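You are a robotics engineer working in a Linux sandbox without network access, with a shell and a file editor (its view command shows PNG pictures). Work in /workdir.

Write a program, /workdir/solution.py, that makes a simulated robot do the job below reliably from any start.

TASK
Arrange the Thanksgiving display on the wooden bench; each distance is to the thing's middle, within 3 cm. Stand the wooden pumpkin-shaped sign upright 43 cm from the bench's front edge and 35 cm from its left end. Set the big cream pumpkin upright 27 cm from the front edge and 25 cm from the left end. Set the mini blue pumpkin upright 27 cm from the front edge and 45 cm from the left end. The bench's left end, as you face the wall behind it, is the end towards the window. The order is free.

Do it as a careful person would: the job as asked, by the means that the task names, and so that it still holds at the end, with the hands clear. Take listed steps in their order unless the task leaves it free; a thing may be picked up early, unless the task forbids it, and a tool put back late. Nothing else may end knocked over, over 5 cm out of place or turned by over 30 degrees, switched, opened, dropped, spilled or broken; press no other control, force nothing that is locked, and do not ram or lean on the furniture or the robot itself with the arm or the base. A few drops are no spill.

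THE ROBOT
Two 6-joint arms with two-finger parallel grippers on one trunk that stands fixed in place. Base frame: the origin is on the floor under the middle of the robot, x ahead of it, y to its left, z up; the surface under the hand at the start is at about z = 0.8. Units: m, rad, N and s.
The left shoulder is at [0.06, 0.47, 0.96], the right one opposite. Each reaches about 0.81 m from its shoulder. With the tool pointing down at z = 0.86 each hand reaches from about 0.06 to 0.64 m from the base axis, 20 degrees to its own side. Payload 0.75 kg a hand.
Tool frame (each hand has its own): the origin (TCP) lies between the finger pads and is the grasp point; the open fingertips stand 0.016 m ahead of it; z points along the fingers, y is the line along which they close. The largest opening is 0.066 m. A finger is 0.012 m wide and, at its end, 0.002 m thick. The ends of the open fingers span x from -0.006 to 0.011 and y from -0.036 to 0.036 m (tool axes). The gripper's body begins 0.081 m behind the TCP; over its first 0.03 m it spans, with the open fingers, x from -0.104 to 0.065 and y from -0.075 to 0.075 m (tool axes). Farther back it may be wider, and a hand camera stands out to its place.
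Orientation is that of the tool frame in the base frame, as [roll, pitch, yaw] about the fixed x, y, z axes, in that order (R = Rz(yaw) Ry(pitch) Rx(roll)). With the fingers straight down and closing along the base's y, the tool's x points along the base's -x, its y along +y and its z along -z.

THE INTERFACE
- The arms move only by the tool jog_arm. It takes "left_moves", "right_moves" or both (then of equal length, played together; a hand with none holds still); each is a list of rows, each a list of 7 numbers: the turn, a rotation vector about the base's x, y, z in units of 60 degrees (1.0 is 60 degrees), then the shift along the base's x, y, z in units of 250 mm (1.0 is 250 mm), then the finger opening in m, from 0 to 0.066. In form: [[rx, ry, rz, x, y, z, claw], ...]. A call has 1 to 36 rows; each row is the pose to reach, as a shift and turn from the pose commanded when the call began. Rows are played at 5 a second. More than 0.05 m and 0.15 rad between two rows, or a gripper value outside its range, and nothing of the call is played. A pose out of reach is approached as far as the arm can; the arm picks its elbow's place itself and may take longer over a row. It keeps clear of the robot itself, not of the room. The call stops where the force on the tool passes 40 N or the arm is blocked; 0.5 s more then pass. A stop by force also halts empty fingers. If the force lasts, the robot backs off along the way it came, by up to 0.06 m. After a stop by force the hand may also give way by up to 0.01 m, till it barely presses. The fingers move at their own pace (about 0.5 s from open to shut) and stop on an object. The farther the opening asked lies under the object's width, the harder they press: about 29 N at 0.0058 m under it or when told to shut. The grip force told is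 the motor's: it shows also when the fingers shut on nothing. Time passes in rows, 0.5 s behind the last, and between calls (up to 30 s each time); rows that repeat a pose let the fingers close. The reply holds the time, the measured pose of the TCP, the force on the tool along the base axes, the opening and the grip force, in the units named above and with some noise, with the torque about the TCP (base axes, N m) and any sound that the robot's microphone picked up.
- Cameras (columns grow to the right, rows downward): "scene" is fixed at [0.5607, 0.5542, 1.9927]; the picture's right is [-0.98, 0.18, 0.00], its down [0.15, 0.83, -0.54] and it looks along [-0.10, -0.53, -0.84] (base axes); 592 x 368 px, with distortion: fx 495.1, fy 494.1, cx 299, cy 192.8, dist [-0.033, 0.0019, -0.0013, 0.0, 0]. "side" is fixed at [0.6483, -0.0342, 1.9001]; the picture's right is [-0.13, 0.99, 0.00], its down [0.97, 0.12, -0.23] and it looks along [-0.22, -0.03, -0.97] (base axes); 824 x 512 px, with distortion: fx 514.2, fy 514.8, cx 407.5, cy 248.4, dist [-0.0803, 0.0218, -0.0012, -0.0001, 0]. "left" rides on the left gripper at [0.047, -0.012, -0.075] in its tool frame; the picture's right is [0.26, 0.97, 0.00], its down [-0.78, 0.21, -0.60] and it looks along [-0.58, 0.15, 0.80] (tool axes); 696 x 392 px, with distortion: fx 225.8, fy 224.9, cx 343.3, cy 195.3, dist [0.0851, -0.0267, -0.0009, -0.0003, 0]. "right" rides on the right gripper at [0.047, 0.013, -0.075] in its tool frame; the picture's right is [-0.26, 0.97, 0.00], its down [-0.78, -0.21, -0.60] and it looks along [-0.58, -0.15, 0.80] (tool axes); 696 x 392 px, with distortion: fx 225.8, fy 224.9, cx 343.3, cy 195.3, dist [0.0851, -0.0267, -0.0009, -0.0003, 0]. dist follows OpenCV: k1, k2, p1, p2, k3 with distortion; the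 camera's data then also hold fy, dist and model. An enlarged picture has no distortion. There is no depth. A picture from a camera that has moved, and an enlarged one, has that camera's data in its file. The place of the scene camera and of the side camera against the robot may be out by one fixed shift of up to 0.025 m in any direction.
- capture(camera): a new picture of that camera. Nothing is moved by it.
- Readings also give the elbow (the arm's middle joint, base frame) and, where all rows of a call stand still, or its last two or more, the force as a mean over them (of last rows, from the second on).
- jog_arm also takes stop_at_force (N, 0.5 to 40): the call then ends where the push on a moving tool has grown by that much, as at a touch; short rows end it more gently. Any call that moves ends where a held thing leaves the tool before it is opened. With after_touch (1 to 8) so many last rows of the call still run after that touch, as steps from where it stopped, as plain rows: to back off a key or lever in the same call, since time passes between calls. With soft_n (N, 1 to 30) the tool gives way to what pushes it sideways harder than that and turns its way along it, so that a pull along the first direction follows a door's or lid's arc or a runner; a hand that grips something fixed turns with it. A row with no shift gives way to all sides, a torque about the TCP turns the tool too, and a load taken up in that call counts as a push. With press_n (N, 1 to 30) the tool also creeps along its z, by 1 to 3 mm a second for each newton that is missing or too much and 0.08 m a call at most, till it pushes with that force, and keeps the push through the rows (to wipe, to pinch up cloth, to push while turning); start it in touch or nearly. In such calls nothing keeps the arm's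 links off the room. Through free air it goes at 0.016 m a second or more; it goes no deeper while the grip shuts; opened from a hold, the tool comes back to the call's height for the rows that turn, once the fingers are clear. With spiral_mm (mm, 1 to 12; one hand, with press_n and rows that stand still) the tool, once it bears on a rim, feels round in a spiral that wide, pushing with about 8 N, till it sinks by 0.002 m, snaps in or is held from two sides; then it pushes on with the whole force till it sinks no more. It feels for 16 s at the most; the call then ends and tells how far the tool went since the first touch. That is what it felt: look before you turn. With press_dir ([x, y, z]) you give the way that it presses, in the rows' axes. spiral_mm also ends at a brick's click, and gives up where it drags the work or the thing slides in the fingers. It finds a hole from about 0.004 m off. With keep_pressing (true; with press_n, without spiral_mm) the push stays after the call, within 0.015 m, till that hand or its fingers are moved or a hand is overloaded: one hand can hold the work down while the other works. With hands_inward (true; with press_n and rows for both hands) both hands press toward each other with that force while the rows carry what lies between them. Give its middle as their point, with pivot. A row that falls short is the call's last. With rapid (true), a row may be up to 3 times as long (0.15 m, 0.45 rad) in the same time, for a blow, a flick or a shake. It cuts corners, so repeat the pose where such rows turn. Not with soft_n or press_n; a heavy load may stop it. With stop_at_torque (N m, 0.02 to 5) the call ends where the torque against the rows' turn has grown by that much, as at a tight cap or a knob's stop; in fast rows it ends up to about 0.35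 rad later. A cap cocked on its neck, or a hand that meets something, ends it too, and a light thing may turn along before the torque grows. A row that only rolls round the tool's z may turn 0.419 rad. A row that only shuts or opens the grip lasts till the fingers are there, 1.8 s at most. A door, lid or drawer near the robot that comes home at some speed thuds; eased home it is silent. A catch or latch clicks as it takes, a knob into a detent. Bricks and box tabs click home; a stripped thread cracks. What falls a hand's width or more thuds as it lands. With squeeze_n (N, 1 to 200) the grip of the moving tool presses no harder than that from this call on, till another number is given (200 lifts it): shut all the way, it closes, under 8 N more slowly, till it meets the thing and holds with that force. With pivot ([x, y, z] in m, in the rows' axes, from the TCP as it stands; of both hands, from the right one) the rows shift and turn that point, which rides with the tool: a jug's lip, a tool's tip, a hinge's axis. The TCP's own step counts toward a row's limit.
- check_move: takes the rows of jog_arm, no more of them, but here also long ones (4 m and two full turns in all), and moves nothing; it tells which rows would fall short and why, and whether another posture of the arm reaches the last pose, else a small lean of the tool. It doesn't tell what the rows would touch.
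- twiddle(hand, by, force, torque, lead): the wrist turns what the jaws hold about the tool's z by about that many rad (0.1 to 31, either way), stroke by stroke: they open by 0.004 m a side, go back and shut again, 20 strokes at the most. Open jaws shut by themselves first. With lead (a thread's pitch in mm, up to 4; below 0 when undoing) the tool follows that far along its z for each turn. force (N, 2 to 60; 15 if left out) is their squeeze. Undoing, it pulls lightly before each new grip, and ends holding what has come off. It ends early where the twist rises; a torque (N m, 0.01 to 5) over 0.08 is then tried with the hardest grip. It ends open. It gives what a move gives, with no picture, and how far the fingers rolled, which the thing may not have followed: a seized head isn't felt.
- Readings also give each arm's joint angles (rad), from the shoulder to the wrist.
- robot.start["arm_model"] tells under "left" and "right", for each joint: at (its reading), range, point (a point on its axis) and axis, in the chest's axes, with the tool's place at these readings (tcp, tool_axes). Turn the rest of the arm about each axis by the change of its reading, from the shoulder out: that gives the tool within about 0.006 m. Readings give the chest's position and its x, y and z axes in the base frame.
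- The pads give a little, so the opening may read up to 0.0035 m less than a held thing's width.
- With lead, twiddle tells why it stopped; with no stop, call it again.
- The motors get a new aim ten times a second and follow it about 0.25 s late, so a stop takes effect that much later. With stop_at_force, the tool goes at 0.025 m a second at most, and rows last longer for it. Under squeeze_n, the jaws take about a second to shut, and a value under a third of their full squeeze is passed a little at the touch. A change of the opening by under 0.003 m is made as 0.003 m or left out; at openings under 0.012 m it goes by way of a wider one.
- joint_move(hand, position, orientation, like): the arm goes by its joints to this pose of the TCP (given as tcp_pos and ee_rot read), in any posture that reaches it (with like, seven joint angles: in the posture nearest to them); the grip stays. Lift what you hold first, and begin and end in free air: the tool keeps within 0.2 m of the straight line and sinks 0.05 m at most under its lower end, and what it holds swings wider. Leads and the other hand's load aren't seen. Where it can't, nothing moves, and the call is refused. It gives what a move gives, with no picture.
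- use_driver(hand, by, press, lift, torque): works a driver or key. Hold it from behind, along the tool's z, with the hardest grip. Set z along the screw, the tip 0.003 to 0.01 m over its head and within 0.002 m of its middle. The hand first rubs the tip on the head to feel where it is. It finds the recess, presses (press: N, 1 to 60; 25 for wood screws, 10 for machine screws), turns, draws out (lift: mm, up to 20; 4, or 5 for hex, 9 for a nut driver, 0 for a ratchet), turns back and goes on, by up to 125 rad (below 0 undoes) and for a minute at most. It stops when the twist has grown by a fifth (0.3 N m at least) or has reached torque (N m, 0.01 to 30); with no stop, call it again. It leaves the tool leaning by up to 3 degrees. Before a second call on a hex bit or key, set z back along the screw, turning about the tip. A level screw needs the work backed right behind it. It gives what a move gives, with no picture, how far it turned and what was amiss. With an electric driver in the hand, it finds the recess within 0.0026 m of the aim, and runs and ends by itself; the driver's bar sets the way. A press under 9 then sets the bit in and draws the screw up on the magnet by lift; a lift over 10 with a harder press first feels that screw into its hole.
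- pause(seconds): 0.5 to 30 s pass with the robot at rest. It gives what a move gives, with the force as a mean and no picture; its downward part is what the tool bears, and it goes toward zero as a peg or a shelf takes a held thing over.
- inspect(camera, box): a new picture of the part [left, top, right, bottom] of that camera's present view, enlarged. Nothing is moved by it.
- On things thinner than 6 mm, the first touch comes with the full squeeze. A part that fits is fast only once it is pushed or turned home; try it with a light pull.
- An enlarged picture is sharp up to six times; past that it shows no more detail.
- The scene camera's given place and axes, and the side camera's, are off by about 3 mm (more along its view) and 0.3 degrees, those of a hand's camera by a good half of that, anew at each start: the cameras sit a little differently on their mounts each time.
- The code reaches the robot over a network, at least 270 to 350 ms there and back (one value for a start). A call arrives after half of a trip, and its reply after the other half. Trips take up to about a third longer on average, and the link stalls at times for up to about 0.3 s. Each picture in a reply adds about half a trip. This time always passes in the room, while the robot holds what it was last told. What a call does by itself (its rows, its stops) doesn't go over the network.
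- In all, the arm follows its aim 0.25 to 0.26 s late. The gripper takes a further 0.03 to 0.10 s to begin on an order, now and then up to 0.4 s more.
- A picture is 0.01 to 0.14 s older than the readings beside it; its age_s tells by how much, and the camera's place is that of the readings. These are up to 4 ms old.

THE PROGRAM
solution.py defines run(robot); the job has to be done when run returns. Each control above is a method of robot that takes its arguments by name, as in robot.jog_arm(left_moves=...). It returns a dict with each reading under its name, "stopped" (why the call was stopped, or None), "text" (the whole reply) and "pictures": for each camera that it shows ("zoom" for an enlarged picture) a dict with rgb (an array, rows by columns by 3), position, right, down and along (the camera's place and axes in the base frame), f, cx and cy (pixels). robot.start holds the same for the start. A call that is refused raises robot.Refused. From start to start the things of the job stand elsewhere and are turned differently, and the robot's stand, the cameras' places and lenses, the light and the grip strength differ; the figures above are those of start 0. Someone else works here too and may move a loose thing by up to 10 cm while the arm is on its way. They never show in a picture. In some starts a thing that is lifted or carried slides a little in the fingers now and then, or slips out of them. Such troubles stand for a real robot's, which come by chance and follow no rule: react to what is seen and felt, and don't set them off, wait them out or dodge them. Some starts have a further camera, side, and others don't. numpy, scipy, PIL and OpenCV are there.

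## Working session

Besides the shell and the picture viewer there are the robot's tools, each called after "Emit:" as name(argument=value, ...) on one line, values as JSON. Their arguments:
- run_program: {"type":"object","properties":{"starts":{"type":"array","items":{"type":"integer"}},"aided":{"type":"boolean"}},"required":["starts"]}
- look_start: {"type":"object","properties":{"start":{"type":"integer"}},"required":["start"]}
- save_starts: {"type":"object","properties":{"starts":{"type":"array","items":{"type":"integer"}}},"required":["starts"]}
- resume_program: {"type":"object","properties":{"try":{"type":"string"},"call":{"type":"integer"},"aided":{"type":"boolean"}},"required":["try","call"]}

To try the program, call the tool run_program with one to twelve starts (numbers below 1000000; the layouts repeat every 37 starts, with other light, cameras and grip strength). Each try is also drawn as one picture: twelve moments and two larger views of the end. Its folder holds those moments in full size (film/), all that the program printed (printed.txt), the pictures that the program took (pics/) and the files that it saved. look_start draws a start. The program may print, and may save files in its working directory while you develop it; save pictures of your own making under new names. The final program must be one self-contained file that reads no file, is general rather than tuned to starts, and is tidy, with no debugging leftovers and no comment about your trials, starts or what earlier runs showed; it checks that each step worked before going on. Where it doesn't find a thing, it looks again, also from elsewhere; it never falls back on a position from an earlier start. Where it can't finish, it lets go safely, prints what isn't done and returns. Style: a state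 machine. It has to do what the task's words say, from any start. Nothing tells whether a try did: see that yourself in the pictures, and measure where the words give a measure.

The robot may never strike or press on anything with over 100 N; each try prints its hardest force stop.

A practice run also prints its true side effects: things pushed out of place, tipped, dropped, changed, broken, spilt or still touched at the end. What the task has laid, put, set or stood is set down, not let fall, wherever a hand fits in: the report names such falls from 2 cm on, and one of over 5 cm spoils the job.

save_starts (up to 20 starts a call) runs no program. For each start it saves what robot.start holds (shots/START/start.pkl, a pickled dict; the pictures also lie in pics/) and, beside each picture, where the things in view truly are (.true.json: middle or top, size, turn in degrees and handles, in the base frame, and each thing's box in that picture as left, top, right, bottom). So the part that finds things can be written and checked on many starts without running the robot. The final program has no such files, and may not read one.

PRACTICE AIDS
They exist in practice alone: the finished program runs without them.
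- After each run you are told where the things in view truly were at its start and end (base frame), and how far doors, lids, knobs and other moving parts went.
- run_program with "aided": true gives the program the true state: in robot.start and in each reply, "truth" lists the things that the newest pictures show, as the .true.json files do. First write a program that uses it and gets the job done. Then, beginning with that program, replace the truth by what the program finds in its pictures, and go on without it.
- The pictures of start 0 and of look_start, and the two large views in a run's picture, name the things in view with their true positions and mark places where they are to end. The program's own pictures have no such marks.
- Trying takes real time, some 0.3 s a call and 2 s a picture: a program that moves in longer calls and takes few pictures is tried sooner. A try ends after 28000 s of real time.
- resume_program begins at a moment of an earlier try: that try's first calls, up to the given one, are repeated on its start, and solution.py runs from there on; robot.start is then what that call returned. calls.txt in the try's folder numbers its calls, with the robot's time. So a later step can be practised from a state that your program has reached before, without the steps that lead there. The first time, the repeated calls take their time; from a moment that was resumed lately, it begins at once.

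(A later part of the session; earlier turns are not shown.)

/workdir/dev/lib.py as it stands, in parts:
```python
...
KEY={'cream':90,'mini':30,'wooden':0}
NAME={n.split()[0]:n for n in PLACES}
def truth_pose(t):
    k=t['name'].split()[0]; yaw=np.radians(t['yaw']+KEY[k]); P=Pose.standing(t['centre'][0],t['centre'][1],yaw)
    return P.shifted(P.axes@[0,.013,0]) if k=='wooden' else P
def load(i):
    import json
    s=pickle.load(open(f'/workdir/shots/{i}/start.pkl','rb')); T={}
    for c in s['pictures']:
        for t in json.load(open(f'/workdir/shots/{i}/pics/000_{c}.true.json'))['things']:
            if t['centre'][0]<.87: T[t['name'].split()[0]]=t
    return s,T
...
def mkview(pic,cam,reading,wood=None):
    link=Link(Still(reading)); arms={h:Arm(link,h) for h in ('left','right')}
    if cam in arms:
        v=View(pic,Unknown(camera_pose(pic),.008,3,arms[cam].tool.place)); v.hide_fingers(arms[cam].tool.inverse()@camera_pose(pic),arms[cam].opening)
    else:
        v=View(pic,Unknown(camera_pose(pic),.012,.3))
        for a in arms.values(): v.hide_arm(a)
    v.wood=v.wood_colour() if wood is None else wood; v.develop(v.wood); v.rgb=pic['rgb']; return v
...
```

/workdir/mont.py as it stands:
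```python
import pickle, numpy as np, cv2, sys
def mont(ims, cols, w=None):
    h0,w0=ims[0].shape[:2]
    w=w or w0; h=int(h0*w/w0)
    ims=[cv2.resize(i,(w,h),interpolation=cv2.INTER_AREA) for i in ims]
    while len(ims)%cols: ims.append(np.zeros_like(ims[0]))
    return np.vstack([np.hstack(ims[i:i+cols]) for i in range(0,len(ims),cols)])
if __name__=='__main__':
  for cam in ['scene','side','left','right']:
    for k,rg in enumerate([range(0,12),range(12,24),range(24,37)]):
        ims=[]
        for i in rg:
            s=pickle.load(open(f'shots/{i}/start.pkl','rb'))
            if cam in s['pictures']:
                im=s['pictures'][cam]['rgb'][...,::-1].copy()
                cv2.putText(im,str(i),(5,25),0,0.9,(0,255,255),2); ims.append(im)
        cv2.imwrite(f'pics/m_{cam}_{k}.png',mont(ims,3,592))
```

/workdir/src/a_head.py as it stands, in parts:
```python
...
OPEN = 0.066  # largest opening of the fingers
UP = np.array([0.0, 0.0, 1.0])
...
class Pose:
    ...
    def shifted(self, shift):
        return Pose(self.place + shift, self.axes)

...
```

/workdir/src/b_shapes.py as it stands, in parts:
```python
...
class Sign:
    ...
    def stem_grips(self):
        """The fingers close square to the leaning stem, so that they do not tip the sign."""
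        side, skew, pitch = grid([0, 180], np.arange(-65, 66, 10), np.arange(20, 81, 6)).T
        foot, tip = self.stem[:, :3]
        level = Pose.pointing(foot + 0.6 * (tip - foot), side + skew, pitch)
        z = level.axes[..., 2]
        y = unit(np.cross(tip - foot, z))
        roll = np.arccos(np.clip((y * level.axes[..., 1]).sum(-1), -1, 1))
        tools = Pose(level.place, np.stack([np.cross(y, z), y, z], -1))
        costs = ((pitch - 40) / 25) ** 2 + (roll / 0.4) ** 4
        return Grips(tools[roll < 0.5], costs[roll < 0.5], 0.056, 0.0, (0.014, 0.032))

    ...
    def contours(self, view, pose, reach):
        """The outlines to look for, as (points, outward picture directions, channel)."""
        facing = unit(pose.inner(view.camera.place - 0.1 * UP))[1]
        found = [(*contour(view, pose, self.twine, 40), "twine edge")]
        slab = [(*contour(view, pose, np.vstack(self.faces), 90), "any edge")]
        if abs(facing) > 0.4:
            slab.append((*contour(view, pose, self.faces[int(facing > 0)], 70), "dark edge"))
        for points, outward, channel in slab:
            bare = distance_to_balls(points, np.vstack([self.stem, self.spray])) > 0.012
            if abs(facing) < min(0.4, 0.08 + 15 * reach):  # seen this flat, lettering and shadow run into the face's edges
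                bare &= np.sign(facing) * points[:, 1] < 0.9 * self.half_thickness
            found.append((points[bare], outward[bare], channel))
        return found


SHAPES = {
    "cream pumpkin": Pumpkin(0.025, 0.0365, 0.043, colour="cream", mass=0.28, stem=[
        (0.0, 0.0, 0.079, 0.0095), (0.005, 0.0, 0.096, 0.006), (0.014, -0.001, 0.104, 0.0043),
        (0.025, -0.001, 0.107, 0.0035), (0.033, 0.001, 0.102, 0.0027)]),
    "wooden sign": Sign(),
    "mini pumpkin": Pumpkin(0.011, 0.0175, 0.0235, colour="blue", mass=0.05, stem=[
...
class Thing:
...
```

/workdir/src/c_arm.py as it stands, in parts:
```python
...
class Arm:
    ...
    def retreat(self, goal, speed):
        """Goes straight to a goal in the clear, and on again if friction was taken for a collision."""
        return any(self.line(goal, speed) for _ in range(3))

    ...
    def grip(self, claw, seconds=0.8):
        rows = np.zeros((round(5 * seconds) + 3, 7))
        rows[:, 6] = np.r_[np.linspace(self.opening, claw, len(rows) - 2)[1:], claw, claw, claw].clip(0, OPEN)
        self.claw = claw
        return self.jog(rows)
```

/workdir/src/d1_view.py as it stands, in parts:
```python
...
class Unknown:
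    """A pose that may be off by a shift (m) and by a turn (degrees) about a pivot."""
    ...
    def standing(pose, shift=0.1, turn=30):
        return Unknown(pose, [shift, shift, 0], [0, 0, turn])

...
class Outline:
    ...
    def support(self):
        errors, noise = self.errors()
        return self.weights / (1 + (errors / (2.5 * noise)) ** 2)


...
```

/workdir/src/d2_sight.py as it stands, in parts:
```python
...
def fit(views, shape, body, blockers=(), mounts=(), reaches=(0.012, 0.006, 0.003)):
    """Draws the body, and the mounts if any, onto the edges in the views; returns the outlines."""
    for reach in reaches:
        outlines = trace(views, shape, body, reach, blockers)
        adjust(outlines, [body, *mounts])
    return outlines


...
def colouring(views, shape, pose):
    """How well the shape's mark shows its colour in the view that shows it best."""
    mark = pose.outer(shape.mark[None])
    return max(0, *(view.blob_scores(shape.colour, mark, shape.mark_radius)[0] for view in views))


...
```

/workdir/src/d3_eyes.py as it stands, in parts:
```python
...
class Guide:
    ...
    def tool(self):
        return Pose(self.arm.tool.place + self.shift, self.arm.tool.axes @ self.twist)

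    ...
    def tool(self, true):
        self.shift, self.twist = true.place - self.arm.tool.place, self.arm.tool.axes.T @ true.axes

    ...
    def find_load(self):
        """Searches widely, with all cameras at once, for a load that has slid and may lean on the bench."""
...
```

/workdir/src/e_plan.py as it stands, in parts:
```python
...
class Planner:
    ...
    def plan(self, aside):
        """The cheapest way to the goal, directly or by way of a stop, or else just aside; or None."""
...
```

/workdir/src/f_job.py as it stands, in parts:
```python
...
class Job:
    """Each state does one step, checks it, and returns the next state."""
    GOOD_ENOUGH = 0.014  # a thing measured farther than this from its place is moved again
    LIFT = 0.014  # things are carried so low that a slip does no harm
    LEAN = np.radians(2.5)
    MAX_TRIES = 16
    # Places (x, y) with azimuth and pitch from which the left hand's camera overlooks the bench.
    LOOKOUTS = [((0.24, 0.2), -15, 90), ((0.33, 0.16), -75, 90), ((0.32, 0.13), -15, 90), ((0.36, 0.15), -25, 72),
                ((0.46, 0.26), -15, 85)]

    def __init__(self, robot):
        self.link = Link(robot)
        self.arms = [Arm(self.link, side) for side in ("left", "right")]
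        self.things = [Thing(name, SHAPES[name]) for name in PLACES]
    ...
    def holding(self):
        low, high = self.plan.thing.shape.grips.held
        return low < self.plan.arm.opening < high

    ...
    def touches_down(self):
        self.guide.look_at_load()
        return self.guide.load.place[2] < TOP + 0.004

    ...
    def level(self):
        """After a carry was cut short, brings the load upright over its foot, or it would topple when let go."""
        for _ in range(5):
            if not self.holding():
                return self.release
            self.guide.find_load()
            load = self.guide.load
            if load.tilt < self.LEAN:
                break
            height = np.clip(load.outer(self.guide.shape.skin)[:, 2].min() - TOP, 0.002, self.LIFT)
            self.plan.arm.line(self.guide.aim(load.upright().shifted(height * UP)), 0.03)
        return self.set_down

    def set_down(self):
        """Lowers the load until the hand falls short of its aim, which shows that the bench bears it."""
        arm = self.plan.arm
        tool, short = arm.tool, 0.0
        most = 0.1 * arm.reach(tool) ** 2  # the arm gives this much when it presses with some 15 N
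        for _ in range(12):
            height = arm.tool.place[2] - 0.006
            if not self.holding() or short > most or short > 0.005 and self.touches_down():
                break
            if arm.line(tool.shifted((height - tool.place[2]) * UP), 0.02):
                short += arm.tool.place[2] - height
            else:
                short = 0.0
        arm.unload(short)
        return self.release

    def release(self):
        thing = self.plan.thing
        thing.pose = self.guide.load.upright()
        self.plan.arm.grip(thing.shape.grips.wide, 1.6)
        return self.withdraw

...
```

```bash
cd /workdir && cat src/d1_view.py src/d2_sight.py; cat dev/trace.py dev/build.sh
```

```text
# ---------------------------------------------------------------------------- pictures

TRUST = 0.1  # neighbouring outline points err alike, so each counts for only this much


class Unknown:
    """A pose that may be off by a shift (m) and by a turn (degrees) about a pivot."""

    def __init__(self, pose, shift, turn, pivot=None):
        self.prior = Pose(pose.place, Rotation.from_matrix(pose.axes).as_matrix())  # without rounding errors
        self.pivot = pose.place if pivot is None else pivot
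        self.sigma = np.r_[np.ones(3) * shift, np.ones(3) * np.radians(turn)] + 1e-7
        self.error = np.zeros(6)

    @staticmethod
    def standing(pose, shift=0.1, turn=30):
        return Unknown(pose, [shift, shift, 0], [0, 0, turn])

    def shared_with(self, pose, pivot):
        """Another pose that is off by the very same error."""
        twin = Unknown(pose, 0, 0, pivot)
        twin.sigma, twin.error = self.sigma, self.error
        return twin

    @property
    def surprise(self):
        return ((self.error / self.sigma) ** 2).sum()

    @property
    def pose(self):
        turn = turned(self.error[3:])
        return Pose(self.pivot + self.error[:3] + turn @ (self.prior.place - self.pivot), turn @ self.prior.axes)


def camera_pose(picture):
    axes = np.array([picture["right"], picture["down"], picture["along"]]).T
    return Pose(np.array(picture["position"]), axes)


class View:
    """A picture, the uncertain pose of its camera, and what hides parts of it."""

    def __init__(self, picture, mount):
        self.mount = mount
        self.focal = np.array([picture["f"], picture.get("fy", picture["f"])])
        self.centre = np.array([picture["cx"], picture["cy"]])
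        self.distortion = np.array(picture.get("dist", np.zeros(5)))
        red, green, blue = cv2.split(np.log(cv2.GaussianBlur(picture["rgb"].astype(np.float32), (0, 0), 0.8) + 4))
        self.colour = np.dstack([red - green, green - blue, (red + green + blue) / 3])
        self.size = np.array(red.shape[::-1])
        self.free = np.ones(red.shape, np.uint8)
        self.channels = {}

    @property
    def camera(self):
        return self.mount.pose

    def pixels(self, local):
        """Projects points that are given in the camera's axes."""
        flat = local[..., :2] / np.maximum(local[..., 2:], 1e-3)
        k1, k2, p1, p2, _ = self.distortion
        square = np.minimum((flat ** 2).sum(-1, keepdims=True), 3.2)
        bent = flat * (1 + k1 * square + k2 * square ** 2 + 2 * flat.clip(-2, 2) @ [[p2], [p1]]) + square * [p2, p1]
        return (self.centre + self.focal * bent).clip(-9000, 9000)

    def project(self, points):
        return self.pixels(self.camera.inner(points))

    def scale(self, points):
        """Pixels for each metre at these points."""
        return self.focal[0] / np.maximum(self.camera.inner(points)[..., 2], 0.02)

    def sample(self, image, pixels):
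        flat = pixels.reshape(-1, pixels.shape[-2], 2).astype(np.float32)
        return cv2.remap(image, flat, None, cv2.INTER_LINEAR).reshape(pixels.shape[:-1] + image.shape[2:])

    def shows(self, pixels):
        return (self.sample(self.free, pixels) > 0) & ((pixels > 1) & (pixels < self.size - 2)).all(-1)

    def hide_arm(self, arm):
        centres, radii = arm.balls(arm.tool, arm.opening)
        upper = np.linspace(centres[-1], arm.shoulder, 8)
        centres, radii = np.vstack([centres, upper]), np.r_[radii, [0.04] * 8]
        for pixel, radius in zip(self.project(centres), (radii + 0.015) * self.scale(centres)):
            cv2.circle(self.free, tuple(int(p) for p in pixel), int(radius), 0, -1)

    def hide_fingers(self, camera, opening):
        """Hides the fingers from the camera that has this pose in the tool's axes."""
        sections = [(0.016, -0.006, 0.009, 0.004), (-0.02, -0.012, 0.014, 0.02), (-0.045, -0.018, 0.024, 0.035),
                    (-0.064, -0.02, 0.026, 0.04)]
        for side in (-1, 1):
            corners = np.array([(x, side * (opening / 2 + y), z) for z, low, high, thick in sections
                                for x in (low, high) for y in (-0.0005, thick)])
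            edges = np.linspace(corners[:, None], corners[None], 8).reshape(-1, 3)
            cv2.fillConvexPoly(self.free, cv2.convexHull(self.pixels(camera.inner(edges)).astype(np.int32)), 0)
        self.free = cv2.erode(self.free, np.ones((5, 5), np.uint8))

    def wood_colour(self):
        """The bench's colour in this camera, which all other colours are judged against."""
        pixels = self.project(grid(np.arange(0.24, 0.8, 0.01), np.arange(-1.0, 0.3, 0.01), [TOP]))
        return np.median(self.sample(self.colour, pixels)[self.shows(pixels)], axis=0)

    def develop(self, wood):
        red, green, light = cv2.split((self.colour - wood).astype(np.float32))
        yellow = green - red
        pale = ramp(-red, 0.05, 0.12) * ramp(red, -0.42, -0.34)
        stroke = cv2.getStructuringElement(cv2.MORPH_ELLIPSE, (int(self.focal[0] / 80) | 1,) * 2)
        plain = cv2.morphologyEx(light, cv2.MORPH_OPEN, stroke)  # without the sign's white lettering
        self.channels = {
            "blue": ramp(-red, 0.33, 0.45) * ramp(yellow, 0.02, 0.1),
            "cream": ramp(yellow, 0.04, 0.1) * pale * ramp(light, -0.7, -0.3),
            "twine": ramp(yellow, 0.08, 0.18) * ramp(red, -0.22, -0.12) * ramp(light, -1.6, -1.1),
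            "wood": ramp(red, -0.26, -0.08) * ramp(light, -1.1, -0.45),
            "blue edge": -2 * red,
            "cream edge": 2 * (yellow - red) + 0.7 * light,
            "twine edge": 4 * yellow,
            "dark edge": -1.5 * plain,
            "any edge": 2 * plain,
        }

    def blob_scores(self, channel, centres, radius):
        """How well a ball of that colour and size fits at each of the centres."""
        pixels, size = self.project(centres), radius * self.scale(centres)
        sums = cv2.integral(np.dstack([self.channels[channel] * self.free, self.free]).astype(np.float64))

        def boxed(half):
            x0, y0 = np.round(pixels - half[:, None]).clip(0, self.size).astype(int).T
            x1, y1 = np.round(pixels + half[:, None] + 1).clip(0, self.size).astype(int).T
            return (sums[y1, x1] - sums[y0, x1] - sums[y1, x0] + sums[y0, x0]).T

        core, middle, wide = boxed(0.75 * size), boxed(1.15 * size), boxed(1.7 * size)
        ring = wide - middle
        return core[0] / np.maximum(core[1], 0.4 * (1.5 * size) ** 2) - ring[0] / np.maximum(ring[1], size ** 2)


@dataclass
class Outline:
    """Points of a body's outline, each with the plane through the camera in which it was seen."""
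    view: View
    body: Unknown
    points: np.ndarray  # in the body's axes
    planes: np.ndarray  # normals, in the camera's axes
    weights: np.ndarray  # 1 for a clear edge, 0 for none

    def errors(self):
        """Each point's distance from its plane, and the noise to be expected in it."""
        local = self.view.camera.inner(self.body.pose.outer(self.points))
        return (local * self.planes).sum(-1), np.hypot(0.0008, 0.5 * local[:, 2] / self.view.focal[0])

    def support(self):
        errors, noise = self.errors()
        return self.weights / (1 + (errors / (2.5 * noise)) ** 2)


def contour(view, pose, cloud, count):
    """Points spread along the outline of a convex point set, with outward picture directions."""
    local = view.camera.inner(pose.outer(cloud))
    cloud, local = cloud[local[:, 2] > 0.02], local[local[:, 2] > 0.02]
    if len(cloud) < 8:
        return np.zeros((0, 3)), np.zeros((0, 2))
    flat = local[:, :2] / local[:, 2:]
    order = cv2.convexHull((1000 * flat).astype(np.float32), returnPoints=False)[:, 0]
    order = np.r_[order, order[0]]
    steps = np.diff(flat[order], axis=0)
    run = np.r_[0, np.cumsum(np.linalg.norm(steps, axis=1) * local[order[1:], 2])]
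    where = np.interp((np.arange(count) + 0.5) / count * run[-1], run, np.arange(len(run)))
    edge, share = where.astype(int), (where % 1)[:, None]
    return (1 - share) * cloud[order[edge]] + share * cloud[order[edge + 1]], unit(steps[edge, ::-1] * [1, -1])


def flanks(view, pose, nodes, count):
    """Points on both flanks of a bent tube, with outward picture directions."""
    where = np.linspace(0.3, len(nodes) - 1, count)
    chain = np.stack([np.interp(where, np.arange(len(nodes)), column) for column in nodes.T], -1)
    sight = unit(chain[:, :3] - pose.inner(view.camera.place))
    across = unit(np.cross(np.gradient(chain[:, :3], axis=0), sight))
    points = np.vstack([chain[:, :3] + side * chain[:, 3:] * across for side in (-1, 1)])
    centres = view.project(pose.outer(np.tile(chain[:, :3], (2, 1))))
    return points, unit(view.project(pose.outer(points)) - centres)


def unhidden(view, points, blockers, margin):
    """Which points have a free line of sight past the blockers, given as (distance function, pose)."""
    rays = unit(view.camera.place - points)
    along = np.minimum(np.arange(0.012, 0.34, 0.016), np.linalg.norm(view.camera.place - points, axis=1)[:, None])
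    samples = points[:, None] + along[..., None] * rays[:, None]
    free = np.ones(len(points), bool)
    for distance, pose in blockers:
        free &= distance(pose.inner(samples)).min(-1) > margin
    return free


def find_edges(view, body, points, outward, channel, reach):
    """Searches across the outline, up to `reach` metres, for the step in the channel."""
    local = view.camera.inner(body.pose.outer(points))
    pixels, scale = view.pixels(local), view.focal[0] / np.maximum(local[:, 2], 0.02)
    pace = np.maximum(0.75, reach * scale / 8)[:, None]
    along = np.linspace(-12, 12, 25) * pace
    spots = pixels[:, None] + along[..., None] * outward[:, None]
    values, shown = view.sample(view.channels[channel], spots), view.shows(spots)
    steps = (values[:, :-4] + values[:, 1:-3] - values[:, 3:-1] - values[:, 4:]) / 2
    steps = (np.abs(steps) if channel == "any edge" else steps) * (shown[:, :-4] & shown[:, 4:])
    nearness = np.exp(-0.5 * (along[:, 2:-2] / np.maximum(1.5, reach * scale)[:, None]) ** 2)
    best = np.argmax((np.minimum(steps, 1) + 0.1 * steps)[:, 1:-1] * nearness[:, 1:-1], axis=1) + 1
    before, peak, after = (steps[np.arange(len(best)), best + k] for k in (-1, 0, 1))
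    offset = best - 10 + np.clip((after - before) / np.maximum(2 * (2 * peak - before - after), 1e-6), -1, 1)
    flat = local[:, :2] / local[:, 2:] + offset[:, None] * pace * outward / view.focal
    planes = unit(np.c_[outward, -(flat * outward).sum(-1)])
    seen = shown[:, 9:16].all(1) & (local[:, 2] > 0.02)
    return Outline(view, body, points[seen], planes[seen], ramp(peak, 0.12, 0.5)[seen])


def adjust(outlines, unknowns):
    """Moves the unknown poses until the outlines fit their pictures, discounting stray points."""
    slots = {id(unknown.error): slice(6 * i, 6 * i + 6) for i, unknown in enumerate(unknowns)}
    sigma = np.concatenate([unknown.sigma for unknown in unknowns])
    for slack in (30, 8, 4, 2.5, 2.5):
        matrix = np.diag(sigma ** -2.0)
        pull = -matrix @ np.concatenate([unknown.error for unknown in unknowns])
        for outline in outlines:
            errors, noise = outline.errors()
            points = outline.body.pose.outer(outline.points)
            normals = outline.planes @ outline.view.camera.axes.T
            slopes = np.zeros((len(points), len(sigma)))
            for unknown, sign in ((outline.body, 1), (outline.view.mount, -1)):
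                if id(unknown.error) in slots:
                    levers = points - unknown.pivot - unknown.error[:3]
                    slopes[:, slots[id(unknown.error)]] = sign * np.c_[normals, np.cross(levers, normals)]
            weights = TRUST * outline.weights / (noise ** 2 + (errors / slack) ** 2)
            matrix += slopes.T @ (weights[:, None] * slopes)
            pull -= slopes.T @ (weights * errors)
        step = sigma * np.linalg.solve(sigma[:, None] * matrix * sigma, sigma * pull)
        for unknown in unknowns:
            unknown.error += step[slots[id(unknown.error)]]


# --------------------------------------------------------------------- fitting outlines

WORK_AREA = grid(np.arange(0.16, 0.8, 0.004), np.arange(-0.72, 0.5, 0.004))
CONVINCING = 0.38  # the least score of a fit that is believed
merit = itemgetter(0)


def trace(views, shape, body, reach, blockers=()):
    """The shape's outlines near where the body's pose puts them."""
    outlines = []
    for view in views:
        for points, outward, channel in shape.contours(view, body.pose, reach):
            free = unhidden(view, body.pose.outer(points), blockers, 0.003)
            if free.any():
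                outlines.append(find_edges(view, body, points[free], outward[free], channel, reach))
    return outlines


def support(outlines):
    """The share of the visible outline that lies on edges, lowered if little of it is visible."""
    shares = np.concatenate([outline.support() for outline in outlines] + [[]])
    return shares.sum() / (len(shares) + 12)


def fit(views, shape, body, blockers=(), mounts=(), reaches=(0.012, 0.006, 0.003)):
    """Draws the body, and the mounts if any, onto the edges in the views; returns the outlines."""
    for reach in reaches:
        outlines = trace(views, shape, body, reach, blockers)
        adjust(outlines, [body, *mounts])
    return outlines


def marked_at(shape, mark, yaw):
    pose = Pose.standing(mark[0], mark[1], yaw)
    return pose.shifted(-pose.axes @ (shape.mark * [1, 1, 0]))


def agree(first, second, distance):
    return np.linalg.norm(first.place - second.place) < distance and abs(wrap(first.yaw - second.yaw)) < 0.5


def best_heading(views, shape, mark, headings, blockers=()):
    poses = [marked_at(shape, mark, yaw) for yaw in headings]
    return max(poses, key=lambda p: support(trace(views, shape, Unknown.standing(p), 0.003, blockers)))


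def blobs(view, shape, count, area=WORK_AREA):
    """The likeliest places of the shape's mark, going by colour and size."""
    centres = np.c_[area, np.full(len(area), TOP + shape.mark[2])]
    scores = view.blob_scores(shape.colour, centres, shape.mark_radius)
    found = []
    while len(found) < count and scores.max() > 0.2:
        found.append(centres[np.argmax(scores)])
        scores[np.linalg.norm(centres - found[-1], axis=1) < 2 * shape.mark_radius] = 0
    return found


def colouring(views, shape, pose):
    """How well the shape's mark shows its colour in the view that shows it best."""
    mark = pose.outer(shape.mark[None])
    return max(0, *(view.blob_scores(shape.colour, mark, shape.mark_radius)[0] for view in views))


def sight(views, thing, blockers=()):
    """The standing pose that the views bear out best, with its outlines; None if none convinces."""
    shape = thing.shape

    def tried(guess, leeway=0.1, reaches=(0.012, 0.006, 0.003), bonus=0.0):
        body = Unknown.standing(guess, leeway, shape.shows_heading * 500 * leeway)
        outlines = fit(views, shape, body, blockers, reaches=reaches)
        return support(outlines) + 0.2 * colouring(views, shape, body.pose) + bonus, body.pose, outlines

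    fits = [] if thing.pose is None else [tried(thing.pose, leeway=0.005, bonus=0.06)]
    if not fits or merit(fits[0]) < 0.6:
        marks = [mark for view in views for mark in blobs(view, shape, 4)]
        marks = [a for i, a in enumerate(marks) if all(np.linalg.norm(a - b) > 0.012 for b in marks[:i])]
        rough = [tried(marked_at(shape, mark, yaw), reaches=(0.02, 0.01))
                 for mark in marks for yaw in shape.headings(thing.pose)]
        fits += [tried(pose) for _, pose, _ in sorted(rough, key=merit)[-4:]]
    score, _, outlines = max(fits, key=merit, default=(0, None, None))
    return outlines if score > CONVINCING else None


class Edge:
    """One edge of the bench top, which runs from the front left corner."""

    def __init__(self, along, inward, length, lowest, highest):
        self.inward = np.array(inward)
        self.points = np.linspace(0.02, length, 80)[:, None] * along
        self.offsets = np.arange(lowest, highest, 0.004)

    def contours(self, view, pose, reach):
        """Nothing where the camera is outside the edge, as it then also sees the bench's side."""
        if pose.inner(view.camera.place) @ (self.inward + 0.05 * UP) < 0:
            return []
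        outside, inside = (view.project(pose.outer(self.points + k * self.inward)) for k in (-0.002, 0.002))
        run = unit(np.gradient(inside, axis=0))[:, ::-1] * [1, -1]
        return [(self.points, run * np.sign(((outside - inside) * run).sum(-1, keepdims=True)), "wood")]

    def sight(self, view):
        """Sweeps the edge across the picture for the step from wood to grey; returns its outlines."""
        offset, yaw = grid(self.offsets, np.radians(np.arange(-8, 9))).T
        across = np.abs(self.inward)
        places = np.array([0.2, 0.3, TOP]) * (1 - across) + offset[:, None] * across
        poses = Pose.standing(places[:, 0], places[:, 1], yaw)
        inside, outside = (view.project(poses.outer(self.points + k * self.inward)) for k in (0.008, -0.008))
        steps = view.sample(view.channels["wood"], inside) - view.sample(view.channels["wood"], outside)
        scores = (steps * view.shows(inside) * view.shows(outside)).sum(1)
        if scores.max() < 8:
            return []
        outlines = fit([view], self, Unknown.standing(poses[np.argmax(scores)]))
        return outlines if support(outlines) > 0.3 else []


FRONT_EDGE = Edge((0, -1, 0), (1.0, 0, 0), 1.0, 0.05, 0.35)
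LEFT_EDGE = Edge((1, 0, 0), (0, -1.0, 0), 0.8, 0.15, 0.7)


# ---- development tracing
import pickle, time
np.set_printoptions(precision=3,suppress=True,linewidth=220)
KEY={'cream':90,'mini':30,'wooden':0}
def truth_pose(t):
    k=t['name'].split()[0]; yaw=np.radians(t['yaw']+KEY[k]); P=Pose.standing(t['centre'][0],t['centre'][1],yaw)
    return P.shifted(P.axes@[0,.013,0]) if k=='wooden' else P
class Spy:
    def __init__(s,robot):
        s.r=robot; s.start=robot.start; s.Refused=robot.Refused; s.T={}; s.log=[]; s.jogs=[]; s.last=robot.start; s.tag=''; s.n=0; s.shown={}; s.note(robot.start); s.job=None
    def note(s,r):
        for t in r.get('truth') or []:
            k=t['name'].split()[0]
            if (k in KEY and t['centre'][0]<.8) or k=='decorating': s.T[k]=t
    def diff(s):
        o=''
        for k in KEY:
            if k in s.T:
                t=s.T[k]; v=np.r_[t['centre'],t['yaw']/1000,t['tilt']/1000]
                if k not in s.shown or np.abs(v-s.shown[k]).max()>.0015:
                    s.shown[k]=v; o+=f" [{k} {np.array(t['centre'])} y{t['yaw']:.0f} t{t['tilt']:.0f}]"
        return o
    def jog_arm(s,**kw):
        p=s.job and s.job.plan
        if INJECT and s.tag=='carry' and p.thing.name in INJECT and not hasattr(p,'hit') and sum(hasattr(q,'hit') for q in p.thing.plans)<4:
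            k=list(kw)[0]; rows=np.array(kw[k]); rng=np.random.default_rng(s.n+int(1e4*s.start['left_tcp_pos'][0]))
            if np.linalg.norm(rows[-1,3:5])*.25>.015 and rng.random()<.7:
                p.hit=1; a=rng.integers(0,max(1,len(rows)//2-1)); m=rng.integers(1,4); c=p.arm.opening+rng.uniform(.0005,.004)
                rows[a:a+m,6]=c; kw={k:rows.tolist()}; print(f'INJECT rows {a}+{m} of {len(rows)} claw {c*1e3:.1f} move',np.round(rows[-1,3:6]*250))
        r=s.r.jog_arm(**kw); s.n+=1; s.last=r; s.note(r); h=list(kw)[0][:-6]
        s.jogs.append(dict(n=s.n,tag=s.tag,side=h,rows=kw[h+'_moves'],r={k:v for k,v in r.items() if k not in('pictures','truth')},truth=dict(s.T),thing=s.job.plan.thing.name if s.job and s.job.plan else None))
        extra=[l for l in r['text'].split('\n') if l and not l.startswith(('left','right','chest','time','stop'))]
        print(f"{s.n} {r['time_s']:.0f}s {s.tag} {h[0].upper()}",np.array(r[h+'_tcp_pos']),f"w{r[h+'_grip_width']*1e3:.1f} F{np.linalg.norm(r[h+'_wrist_force']):.0f} Fz{r[h+'_wrist_force'][2]:.0f}",(r['stopped'] or '')[:90],extra or '',s.diff())
        return r
    def keep(s,r,cam,key):
        s.n+=1; s.note(r); d=s.diff()
        if d: print(f'{s.n}    pic {cam}',d)
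        s.log.append(dict(n=s.n,tag=s.tag,cam=cam,zoom=key=='zoom',pic=r['pictures'][key],truth=dict(s.T),last={k:v for k,v in s.last.items() if k not in('pictures','truth')},
            thing=s.job.plan.thing.name if s.job and s.job.plan else None)); return r
    def capture(s,camera): return s.keep(s.r.capture(camera=camera),camera,camera)
    def inspect(s,camera,box): return s.keep(s.r.inspect(camera=camera,box=box),camera,'zoom')
def vs(spy,thing,pose):
    k=thing.name.split()[0]
    if k not in spy.T: return ''
    t=spy.T[k]; tp=truth_pose(t); dz=t['centre'][2]-{'cream':.856,'mini':.830,'wooden':.922}[k]
    mid=pose.outer(thing.shape.middle[None])[0]-tp.outer(thing.shape.middle[None])[0]-dz*UP
    return f"est-true {np.round(mid*1e3).astype(int)} yaw {np.degrees(wrap(pose.yaw-tp.yaw)):.0f} z {(pose.place[2]-TOP)*1e3:.0f}/{dz*1e3:.0f} tilt {np.degrees(pose.tilt):.0f}/{t['tilt']:.0f}"
_support=support; SUP=[]
def support(o):
    SUP.append(_support(o)); return SUP[-1]
def hook(cls,name,after):
    f=getattr(cls,name)
    def g(self,*a,**k):
        r=f(self,*a,**k); after(self,r,*a); return r
    setattr(cls,name,g)
def err(g): return f"E {np.round(g.shift*1e3).astype(int)} {np.round(np.degrees(Rotation.from_matrix(g.tool.axes@g.arm.tool.axes.T).as_rotvec()),1)}"
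hook(Guide,'look_ahead',lambda g,r: print('     ahead',r,f'{max(SUP[-3:]):.2f}',err(g),vs(g.eyes.link.robot,g.thing,g.thing.pose),'off',np.round(g.arm.tool.inner(g.aim(g.thing.pose).place)*1e3,1)))
hook(Guide,'look_at_load',lambda g,r: print('     load',f'{max(SUP[-4:-1]):.2f} {SUP[-1]:.2f}',err(g),vs(g.eyes.link.robot,g.thing,g.load),'grip',np.round(g.grip.place*1e3).astype(int),f'slid {np.linalg.norm(g.grip.place-g.taken.place)*1e3:.0f}','' if r else 'INSECURE'))
hook(Guide,'find_load',lambda g,r: print('     find',f'{max(SUP[-18:]):.2f}',err(g),vs(g.eyes.link.robot,g.thing,g.load),'lean',np.round(np.degrees(g.load.axes[2,:2]),1),'grip',np.round(g.grip.place*1e3).astype(int)))
def looked(e,r,*a):
    print('     look',r,' | '.join(f"{t.name[0]} {'' if t.seen else 'UNSEEN'} {vs(e.link.robot,t,t.pose)[9:].split(' z')[0] if t.pose else ''}" for t in e.things))
hook(Eyes,'locate',lambda e,r,*a: (r or e.link.robot.tag=='inspect' or not all(t.seen for t in e.things)) and looked(e,r)); hook(Eyes,'look_from',looked)
hook(Eyes,'study',lambda e,r,t: print('     study',t.name,f'{SUP[-1]:.2f}',vs(e.link.robot,t,t.pose)))
def surveyed(e,r,*a):
    T=e.link.robot.T; L=T.get('decorating',{}).get('centre',[0,0])[1]+1.01; o=''
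    for t in e.things:
        ol=r and sight(e.views.values(),t); k=t.name.split()[0]
        if ol and k in T: o+=f" {k[0]}{np.round((e.bench.inner(ol[0].body.pose.place)[:2]-truth_pose(T[k]).place[:2]+[.2,L])*1e3).astype(int)}"
    print('     survey',r,r and f'{e.bench.place[:2]} {np.degrees(e.bench.yaw):.1f}',f'L{L:.2f} errs',o)
hook(Eyes,'survey',surveyed)
def run(robot):
    spy=Spy(robot)
    if NO_SIDE: spy.start={**spy.start,'pictures':{k:v for k,v in spy.start['pictures'].items() if k!='side'}}
    job=Job(spy); spy.job=job
    state=job.survey
    try:
        while state:
            spy.tag=state.__name__; t0=time.process_time()
            if spy.tag=='approach':
                p=job.plan; tools=p.route@p.grip; az=np.degrees(np.arctan2(tools.axes[:,1,1],tools.axes[:,0,1]))-90
                print(f'PLAN {p.thing.name} {p.arm.side} final={np.linalg.norm(p.route[-1].place-p.thing.goal)<.02} pitch {np.degrees(np.arcsin(-tools.axes[0,2,2])):.0f} az {az[0]:.0f}>{az[-1]:.0f} rel {np.degrees(wrap(np.radians(az[0])-p.route[0].yaw)):.0f} D {np.linalg.norm(p.arm.wrist(tools),axis=1).max():.3f} to',p.route[-1].place[:2],f'yaw {np.degrees(p.route[-1].yaw):.0f}')
            state=state()
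    finally:
        L=spy.T.get('decorating',{}).get('centre',[0,0])[1]+1.01
        G={'cream':(.47,L-.25),'wooden':(.63,L-.35),'mini':(.47,L-.45)}
        print(' '*2500)
        print('END',' '.join(f"{k} {np.round((np.array(spy.T[k]['centre'][:2])-G[k])*1e3).astype(int)} t{spy.T[k]['tilt']:.0f}" for k in G if k in spy.T),'tries',[len(t.plans) for t in job.things])
        pickle.dump(({k:v for k,v in spy.start.items() if k not in('pictures','truth')},spy.jogs),open('jogs.pkl','wb'))
        if SAVE_LOG: pickle.dump(spy.log,open('log.pkl','wb'))
SAVE_LOG=True
INJECT=('wooden sign',)
NO_SIDE=False
#!/bin/bash
# usage: build.sh oracle|trace|final
cd /workdir
case $1 in
 oracle) cat src/a_head.py src/b_shapes.py src/c_arm.py dev/oracle.py src/e_plan.py src/f_job.py dev/trace.py > solution.py;;
 trace) cat src/[a-f]*.py dev/trace.py > solution.py;;
 final) cat src/[a-f]*.py > solution.py;;
esac
python3 -m py_compile solution.py && wc -l solution.py
```

```bash
cd /workdir && python3 - <<'EOF'
import re
def sub(path, old, new):
    s=open(path).read()
    assert s.count(old)==1,(path,old,s.count(old))
    open(path,'w').write(s.replace(old,new))
sub('src/f_job.py','''            if not self.holding():
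                return self.release
            self.guide.find_load()''','''            if not self.holding():
                return self.get_clear
            self.guide.find_load()''')
sub('src/f_job.py','''            height = arm.tool.place[2] - 0.006
            if not self.holding() or short > most or short > 0.005 and self.touches_down():
                break
''','''            if not self.holding():
                return self.get_clear
            if short > most or short > 0.005 and self.touches_down():
                break
            height = arm.tool.place[2] - 0.006
''')
sub('src/f_job.py','''    def release(self):
''','''    def get_clear(self):
        """The load has left the fingers. They may lie right beside its stem, so they rise before they open wide."""
        arm = self.plan.arm
        arm.load, arm.sag = 0.0, min(arm.sag, arm.SAG)
        arm.grip(min(arm.opening + 0.012, OPEN))
        arm.retreat(arm.tool.shifted(0.03 * UP), 0.03)
        return self.release

    def release(self):
''')
sub('src/f_job.py','MAX_TRIES = 16','MAX_TRIES = 12')
sub('src/b_shapes.py','0.056, 0.0, (0.014, 0.032))','0.056, 0.0155, (0.0165, 0.032))')
sub('src/b_shapes.py','''            if abs(facing) < min(0.4, 0.08 + 15 * reach):  # seen this flat, lettering and shadow run into the face's edges
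''','''            if abs(facing) < min(0.4, 0.08 + 15 * reach):  # seen this flat, the near face's edges are unclear
''')
EOF
cat dev/t15.py; cat dev/t20.py; cat dev/sum.py; ls runs | tail -20
```

```text
from lib import *
# sight() with no prior on single scene views:  t15.py part
S=pickle.load(open('/workdir/dev/set.pkl','rb'))[int(sys.argv[1])::2]; t0=time.time(); sc={k:[] for k in KEY}
for e in S:
    v=mkview(e['pic'],e['cam'],e['last'],e['wood'])
    for k in (sys.argv[2].split(',') if len(sys.argv)>2 else KEY):
        P=truth_pose(e['truth'][k]); th=Thing(NAME[k],SHAPES[NAME[k]])
        bl=[(SHAPES[NAME[o]].distance,truth_pose(e['truth'][o])) for o in KEY if o!=k]
        ref=fit([v],th.shape,Unknown.standing(P,.1,30*th.shape.shows_heading),bl,reaches=(.02,.012,.006,.003)); ol=sight([v],th,bl)
        r=support(ref); 
        if not ol:
            if r>.3: print(e['run'],e['n'],k,f'MISSED ref {r:.2f}')
            continue
        b=ol[0].body.pose; d=np.linalg.norm(b.place-(ref[0].body.pose.place if r>.3 else P.place)); dy=np.degrees(wrap(2*(b.yaw-P.yaw))/2)*(k=='wooden')
        if d>(.01 if r>.3 else .035) or abs(dy)>8: print(e['run'],e['n'],k,f'WRONG {support(ol):.2f} ref {r:.2f} d {d*1e3:.0f} yaw {dy:.0f}')
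        else: sc[k].append(support(ol))
print({k:(len(v),np.round(np.percentile(v,[0,5,25,50])*100)) for k,v in sc.items() if v},len(S),f'{time.time()-t0:.0f}s')
from lib import *
# sight of the sign in the search and inspect views, with the last standing pose as prior: t20.py RUN...
for run in sys.argv[1:]:
    L=pickle.load(open(f'/workdir/runs/{run}/log.pkl','rb')); W={}; last=None; out={}; c=0
    for e in L:
        if e['cam'] not in W: W[e['cam']]=mkview(e['pic'],e['cam'],e['last']).wood
        t=e['truth']['wooden']
        if t['tilt']<3: last=truth_pose(t)
        if e['zoom'] or e['tag'] not in('search','survey','inspect') or e['n']<3: continue
        key=(e['cam'][:2],t['tilt']>20)
        if len(out.setdefault(key,[]))>9: continue
        v=mkview(e['pic'],e['cam'],e['last'],W[e['cam']]); th=Thing('wooden sign',SHAPES['wooden sign'],last); o=sight([v],th)
        out[key].append(f"{support(o):.2f}/{colouring([v],th.shape,o[0].body.pose):.2f}/{sum(len(x.points) for x in o)}" if o else '-')
    for k in sorted(out): print(run,k,' '.join(out[k]))
    del L
import sys,re,glob,numpy as np
# one line for each plan of the runs:  sum.py PREFIX
for d in sorted(glob.glob(f'/workdir/runs/{sys.argv[1]}*'),key=lambda d:int(d.split('start')[1])):
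    L=[l for l in open(d+'/printed.txt').read().split('\n') if l.strip()]
    print(d.split('/')[-1],[l.strip() for l in L if l.strip().startswith(('END','Not done','Trace'))], re.findall(r'\d+s',''.join(l for l in L if re.match(r'\d+ \d+s',l))[-200:])[-1:])
    parts=re.split(r'\nPLAN ','\n'.join(L))[1:]
    for p in parts:
        h=p.split('\n')[0]; tags=[t for t in re.findall(r'\n\d+ \d+s (\w+) ',p)]
        ws=[float(w) for w in re.findall(r's (?:take|lift|carry|level|set_down) .*? w([\d.]+)',p)]
        loads=re.findall(r'load ([\d.]+) ([\d.]+) .*?est-true \[(.*?)\] yaw (\S+) z (\S+)/(\S+) tilt (\S+)/(\S+)',p)
        why=('' if 'set_down' in tags else ' ENDS@'+([t for t in tags if t not in('rise','park','withdraw','release','search')] or ['-'])[-1])+(' LEVEL' if 'level' in tags else '')+(' MOVED' if 'look True' in p else '')+(' UNSEEN' if re.search('[cw] UNSEEN',p) else '')+(' AHEADFAIL' if 'ahead False' in p else '')+(' SLIP' if 'held thing left' in p else '')+(' FORCE' if 'passed its limit' in p else '')+(' BLOCK' if 'block' in p else '')+(' INSECURE' if 'INSECURE' in p else '')+(' SEARCH' if 'search' in tags else '')
        if len(sys.argv)>2 and not why: continue
        s=''
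        if loads:
            z=[float(l[5]) for l in loads]; ez=[float(l[4])-float(l[5]) for l in loads]
            s=f" z {min(z[1:-1] or z):.0f}..{max(z):.0f} dz {min(ez):.0f}..{max(ez):.0f} tilt {max(float(l[7]) for l in loads):.0f}/{loads[-1][7]} sup {min(float(l[0]) for l in loads):.2f} {min(float(l[1]) for l in loads):.2f} slid {max(int(x) for x in re.findall(r'slid (\d+)',p) or [0])} n{len(loads)}"
        F=max([int(f) for f in re.findall(r' F(\d+)',p)] or [0]); w=[x for x in ws if x<ws[0]+1 or 1]
        h=re.sub(r' (pumpkin|sign)| to \[.*?\]|final=|pitch ','',h).replace('True','fin').replace('False','RELAY')
        print('   ',h,f"w{ws[-1]:.0f}" if ws else '',f'F{F}',s,why)
023_start3016
023_start3019
024_start3100
024_start3101
024_start3102
024_start3103
024_start3104
024_start3105
024_start3106
024_start3107
024_start3108
024_start3109
024_start3110
024_start3111
025_start3100
025_start3201
025_start3202
025_start3203
025_start3204
025_start3205
```

```bash
cd /workdir/dev && cat lib.py && cat > t21.py <<'EOF'
from lib import *
import glob
# support and colouring of true sightings in single fixed views at inspect: t21.py PREFIX
st={}
for run in sorted(glob.glob(f'/workdir/runs/{sys.argv[1]}*')):
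    L=pickle.load(open(f'{run}/log.pkl','rb')); W={}; c={}
    for e in L:
        if e['cam'] not in W: W[e['cam']]=mkview(e['pic'],e['cam'],e['last']).wood
        if e['zoom'] or e['tag']!='inspect' : continue
        c[e['cam']]=c.get(e['cam'],0)+1
        if c[e['cam']]>5: continue
        v=mkview(e['pic'],e['cam'],e['last'],W[e['cam']])
        for k in KEY:
            if e['truth'][k]['tilt']>3: continue
            P=truth_pose(e['truth'][k]); th=Thing(NAME[k],SHAPES[NAME[k]],P)
            bl=[(SHAPES[NAME[o]].distance,truth_pose(e['truth'][o])) for o in KEY if o!=k]
            o=fit([v],th.shape,Unknown.standing(P,.1,30*th.shape.shows_heading),bl,reaches=(.02,.012,.006,.003))
            if o: st.setdefault((k,e['cam']),[]).append((support(o),colouring([v],th.shape,o[0].body.pose)))
    del L
for k in sorted(st):
    a=np.array(st[k]); print(k,len(a),'sup',np.round(np.percentile(a[:,0],[0,2,5,25,50]),2),'col',np.round(np.percentile(a[:,1],[0,2,5,25,50]),2))
EOF
(python3 t21.py 024 > /tmp/a.txt &  python3 t21.py 023 > /tmp/b.txt; wait); cat /tmp/a.txt /tmp/b.txt
```

```text
import sys,time,pickle,glob,numpy as np,cv2
sys.path.insert(0,'/workdir'); sys.path.insert(0,'/workdir/dev')
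import geo
from mont import mont
for f in sorted(glob.glob('/workdir/src/[a-f]*.py')): exec(compile(open(f).read(),f,'exec'))
np.set_printoptions(precision=1,suppress=True,linewidth=220)
KEY={'cream':90,'mini':30,'wooden':0}
NAME={n.split()[0]:n for n in PLACES}
def truth_pose(t):
    k=t['name'].split()[0]; yaw=np.radians(t['yaw']+KEY[k]); P=Pose.standing(t['centre'][0],t['centre'][1],yaw)
    return P.shifted(P.axes@[0,.013,0]) if k=='wooden' else P
def load(i):
    import json
    s=pickle.load(open(f'/workdir/shots/{i}/start.pkl','rb')); T={}
    for c in s['pictures']:
        for t in json.load(open(f'/workdir/shots/{i}/pics/000_{c}.true.json'))['things']:
            if t['centre'][0]<.87: T[t['name'].split()[0]]=t
    return s,T
class Still:
    def __init__(s,r): s.start=r
def mkview(pic,cam,reading,wood=None):
    link=Link(Still(reading)); arms={h:Arm(link,h) for h in ('left','right')}
    if cam in arms:
        v=View(pic,Unknown(camera_pose(pic),.008,3,arms[cam].tool.place)); v.hide_fingers(arms[cam].tool.inverse()@camera_pose(pic),arms[cam].opening)
    else:
        v=View(pic,Unknown(camera_pose(pic),.012,.3))
        for a in arms.values(): v.hide_arm(a)
    v.wood=v.wood_colour() if wood is None else wood; v.develop(v.wood); v.rgb=pic['rgb']; return v
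def draw(v,outlines,centre=None,rad=None,size=300,text='',gain=1.5):
    im=np.clip(v.rgb[...,::-1]*float(gain),0,255).astype(np.uint8); im[v.free==0]=im[v.free==0]//2+np.uint8([40,0,40])
    if centre is None: k=size/im.shape[1]; o=np.zeros(2); sz=(size,int(im.shape[0]*k))
    else:
        c=v.project(centre[None])[0]; r=rad*v.scale(centre[None])[0]; k=size/(2*r); o=c-r; sz=(size,size)
    im=cv2.warpAffine(im,np.array([[k,0,-k*o[0]],[0,k,-k*o[1]]]),sz,flags=cv2.INTER_CUBIC)
    for ol in outlines:
        if ol.view is not v: continue
        for p,s in zip((v.project(ol.body.pose.outer(ol.points))-o)*k,ol.support()):
            cv2.circle(im,(int(p[0]*4),int(p[1]*4)),5,(0,int(255*s),int(255*(1-s))),-1,cv2.LINE_AA,2)
    cv2.putText(im,text,(3,14),0,.45,(0,255,255),1,cv2.LINE_AA); return im
STARTS=list(range(40))+list(range(1000,1010))+list(range(501010,501015))+list(range(901015,901020))
('cream', 'scene') 59 sup [0.3 0.3 0.4 0.4 0.5] col [0.4 0.5 0.9 0.9 0.9]
('cream', 'side') 59 sup [0.4 0.5 0.5 0.5 0.6] col [0.6 0.6 0.8 1.  1. ]
('mini', 'scene') 52 sup [0.4 0.5 0.6 0.7 0.7] col [0.1 0.2 0.3 1.  1. ]
('mini', 'side') 59 sup [0.7 0.7 0.7 0.7 0.8] col [0.9 0.9 0.9 0.9 0.9]
('wooden', 'scene') 57 sup [0.5 0.5 0.5 0.6 0.6] col [0.6 0.6 0.6 0.7 0.7]
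('wooden', 'side') 57 sup [0.3 0.3 0.3 0.4 0.4] col [0.7 0.7 0.7 0.8 0.8]
('cream', 'scene') 30 sup [0.3 0.3 0.3 0.5 0.5] col [0.7 0.8 0.8 0.9 0.9]
('mini', 'scene') 30 sup [0.2 0.4 0.7 0.7 0.7] col [0.  0.1 0.6 1.  1. ]
('wooden', 'scene') 30 sup [0.4 0.4 0.4 0.5 0.6] col [0.6 0.6 0.6 0.7 0.7]
```

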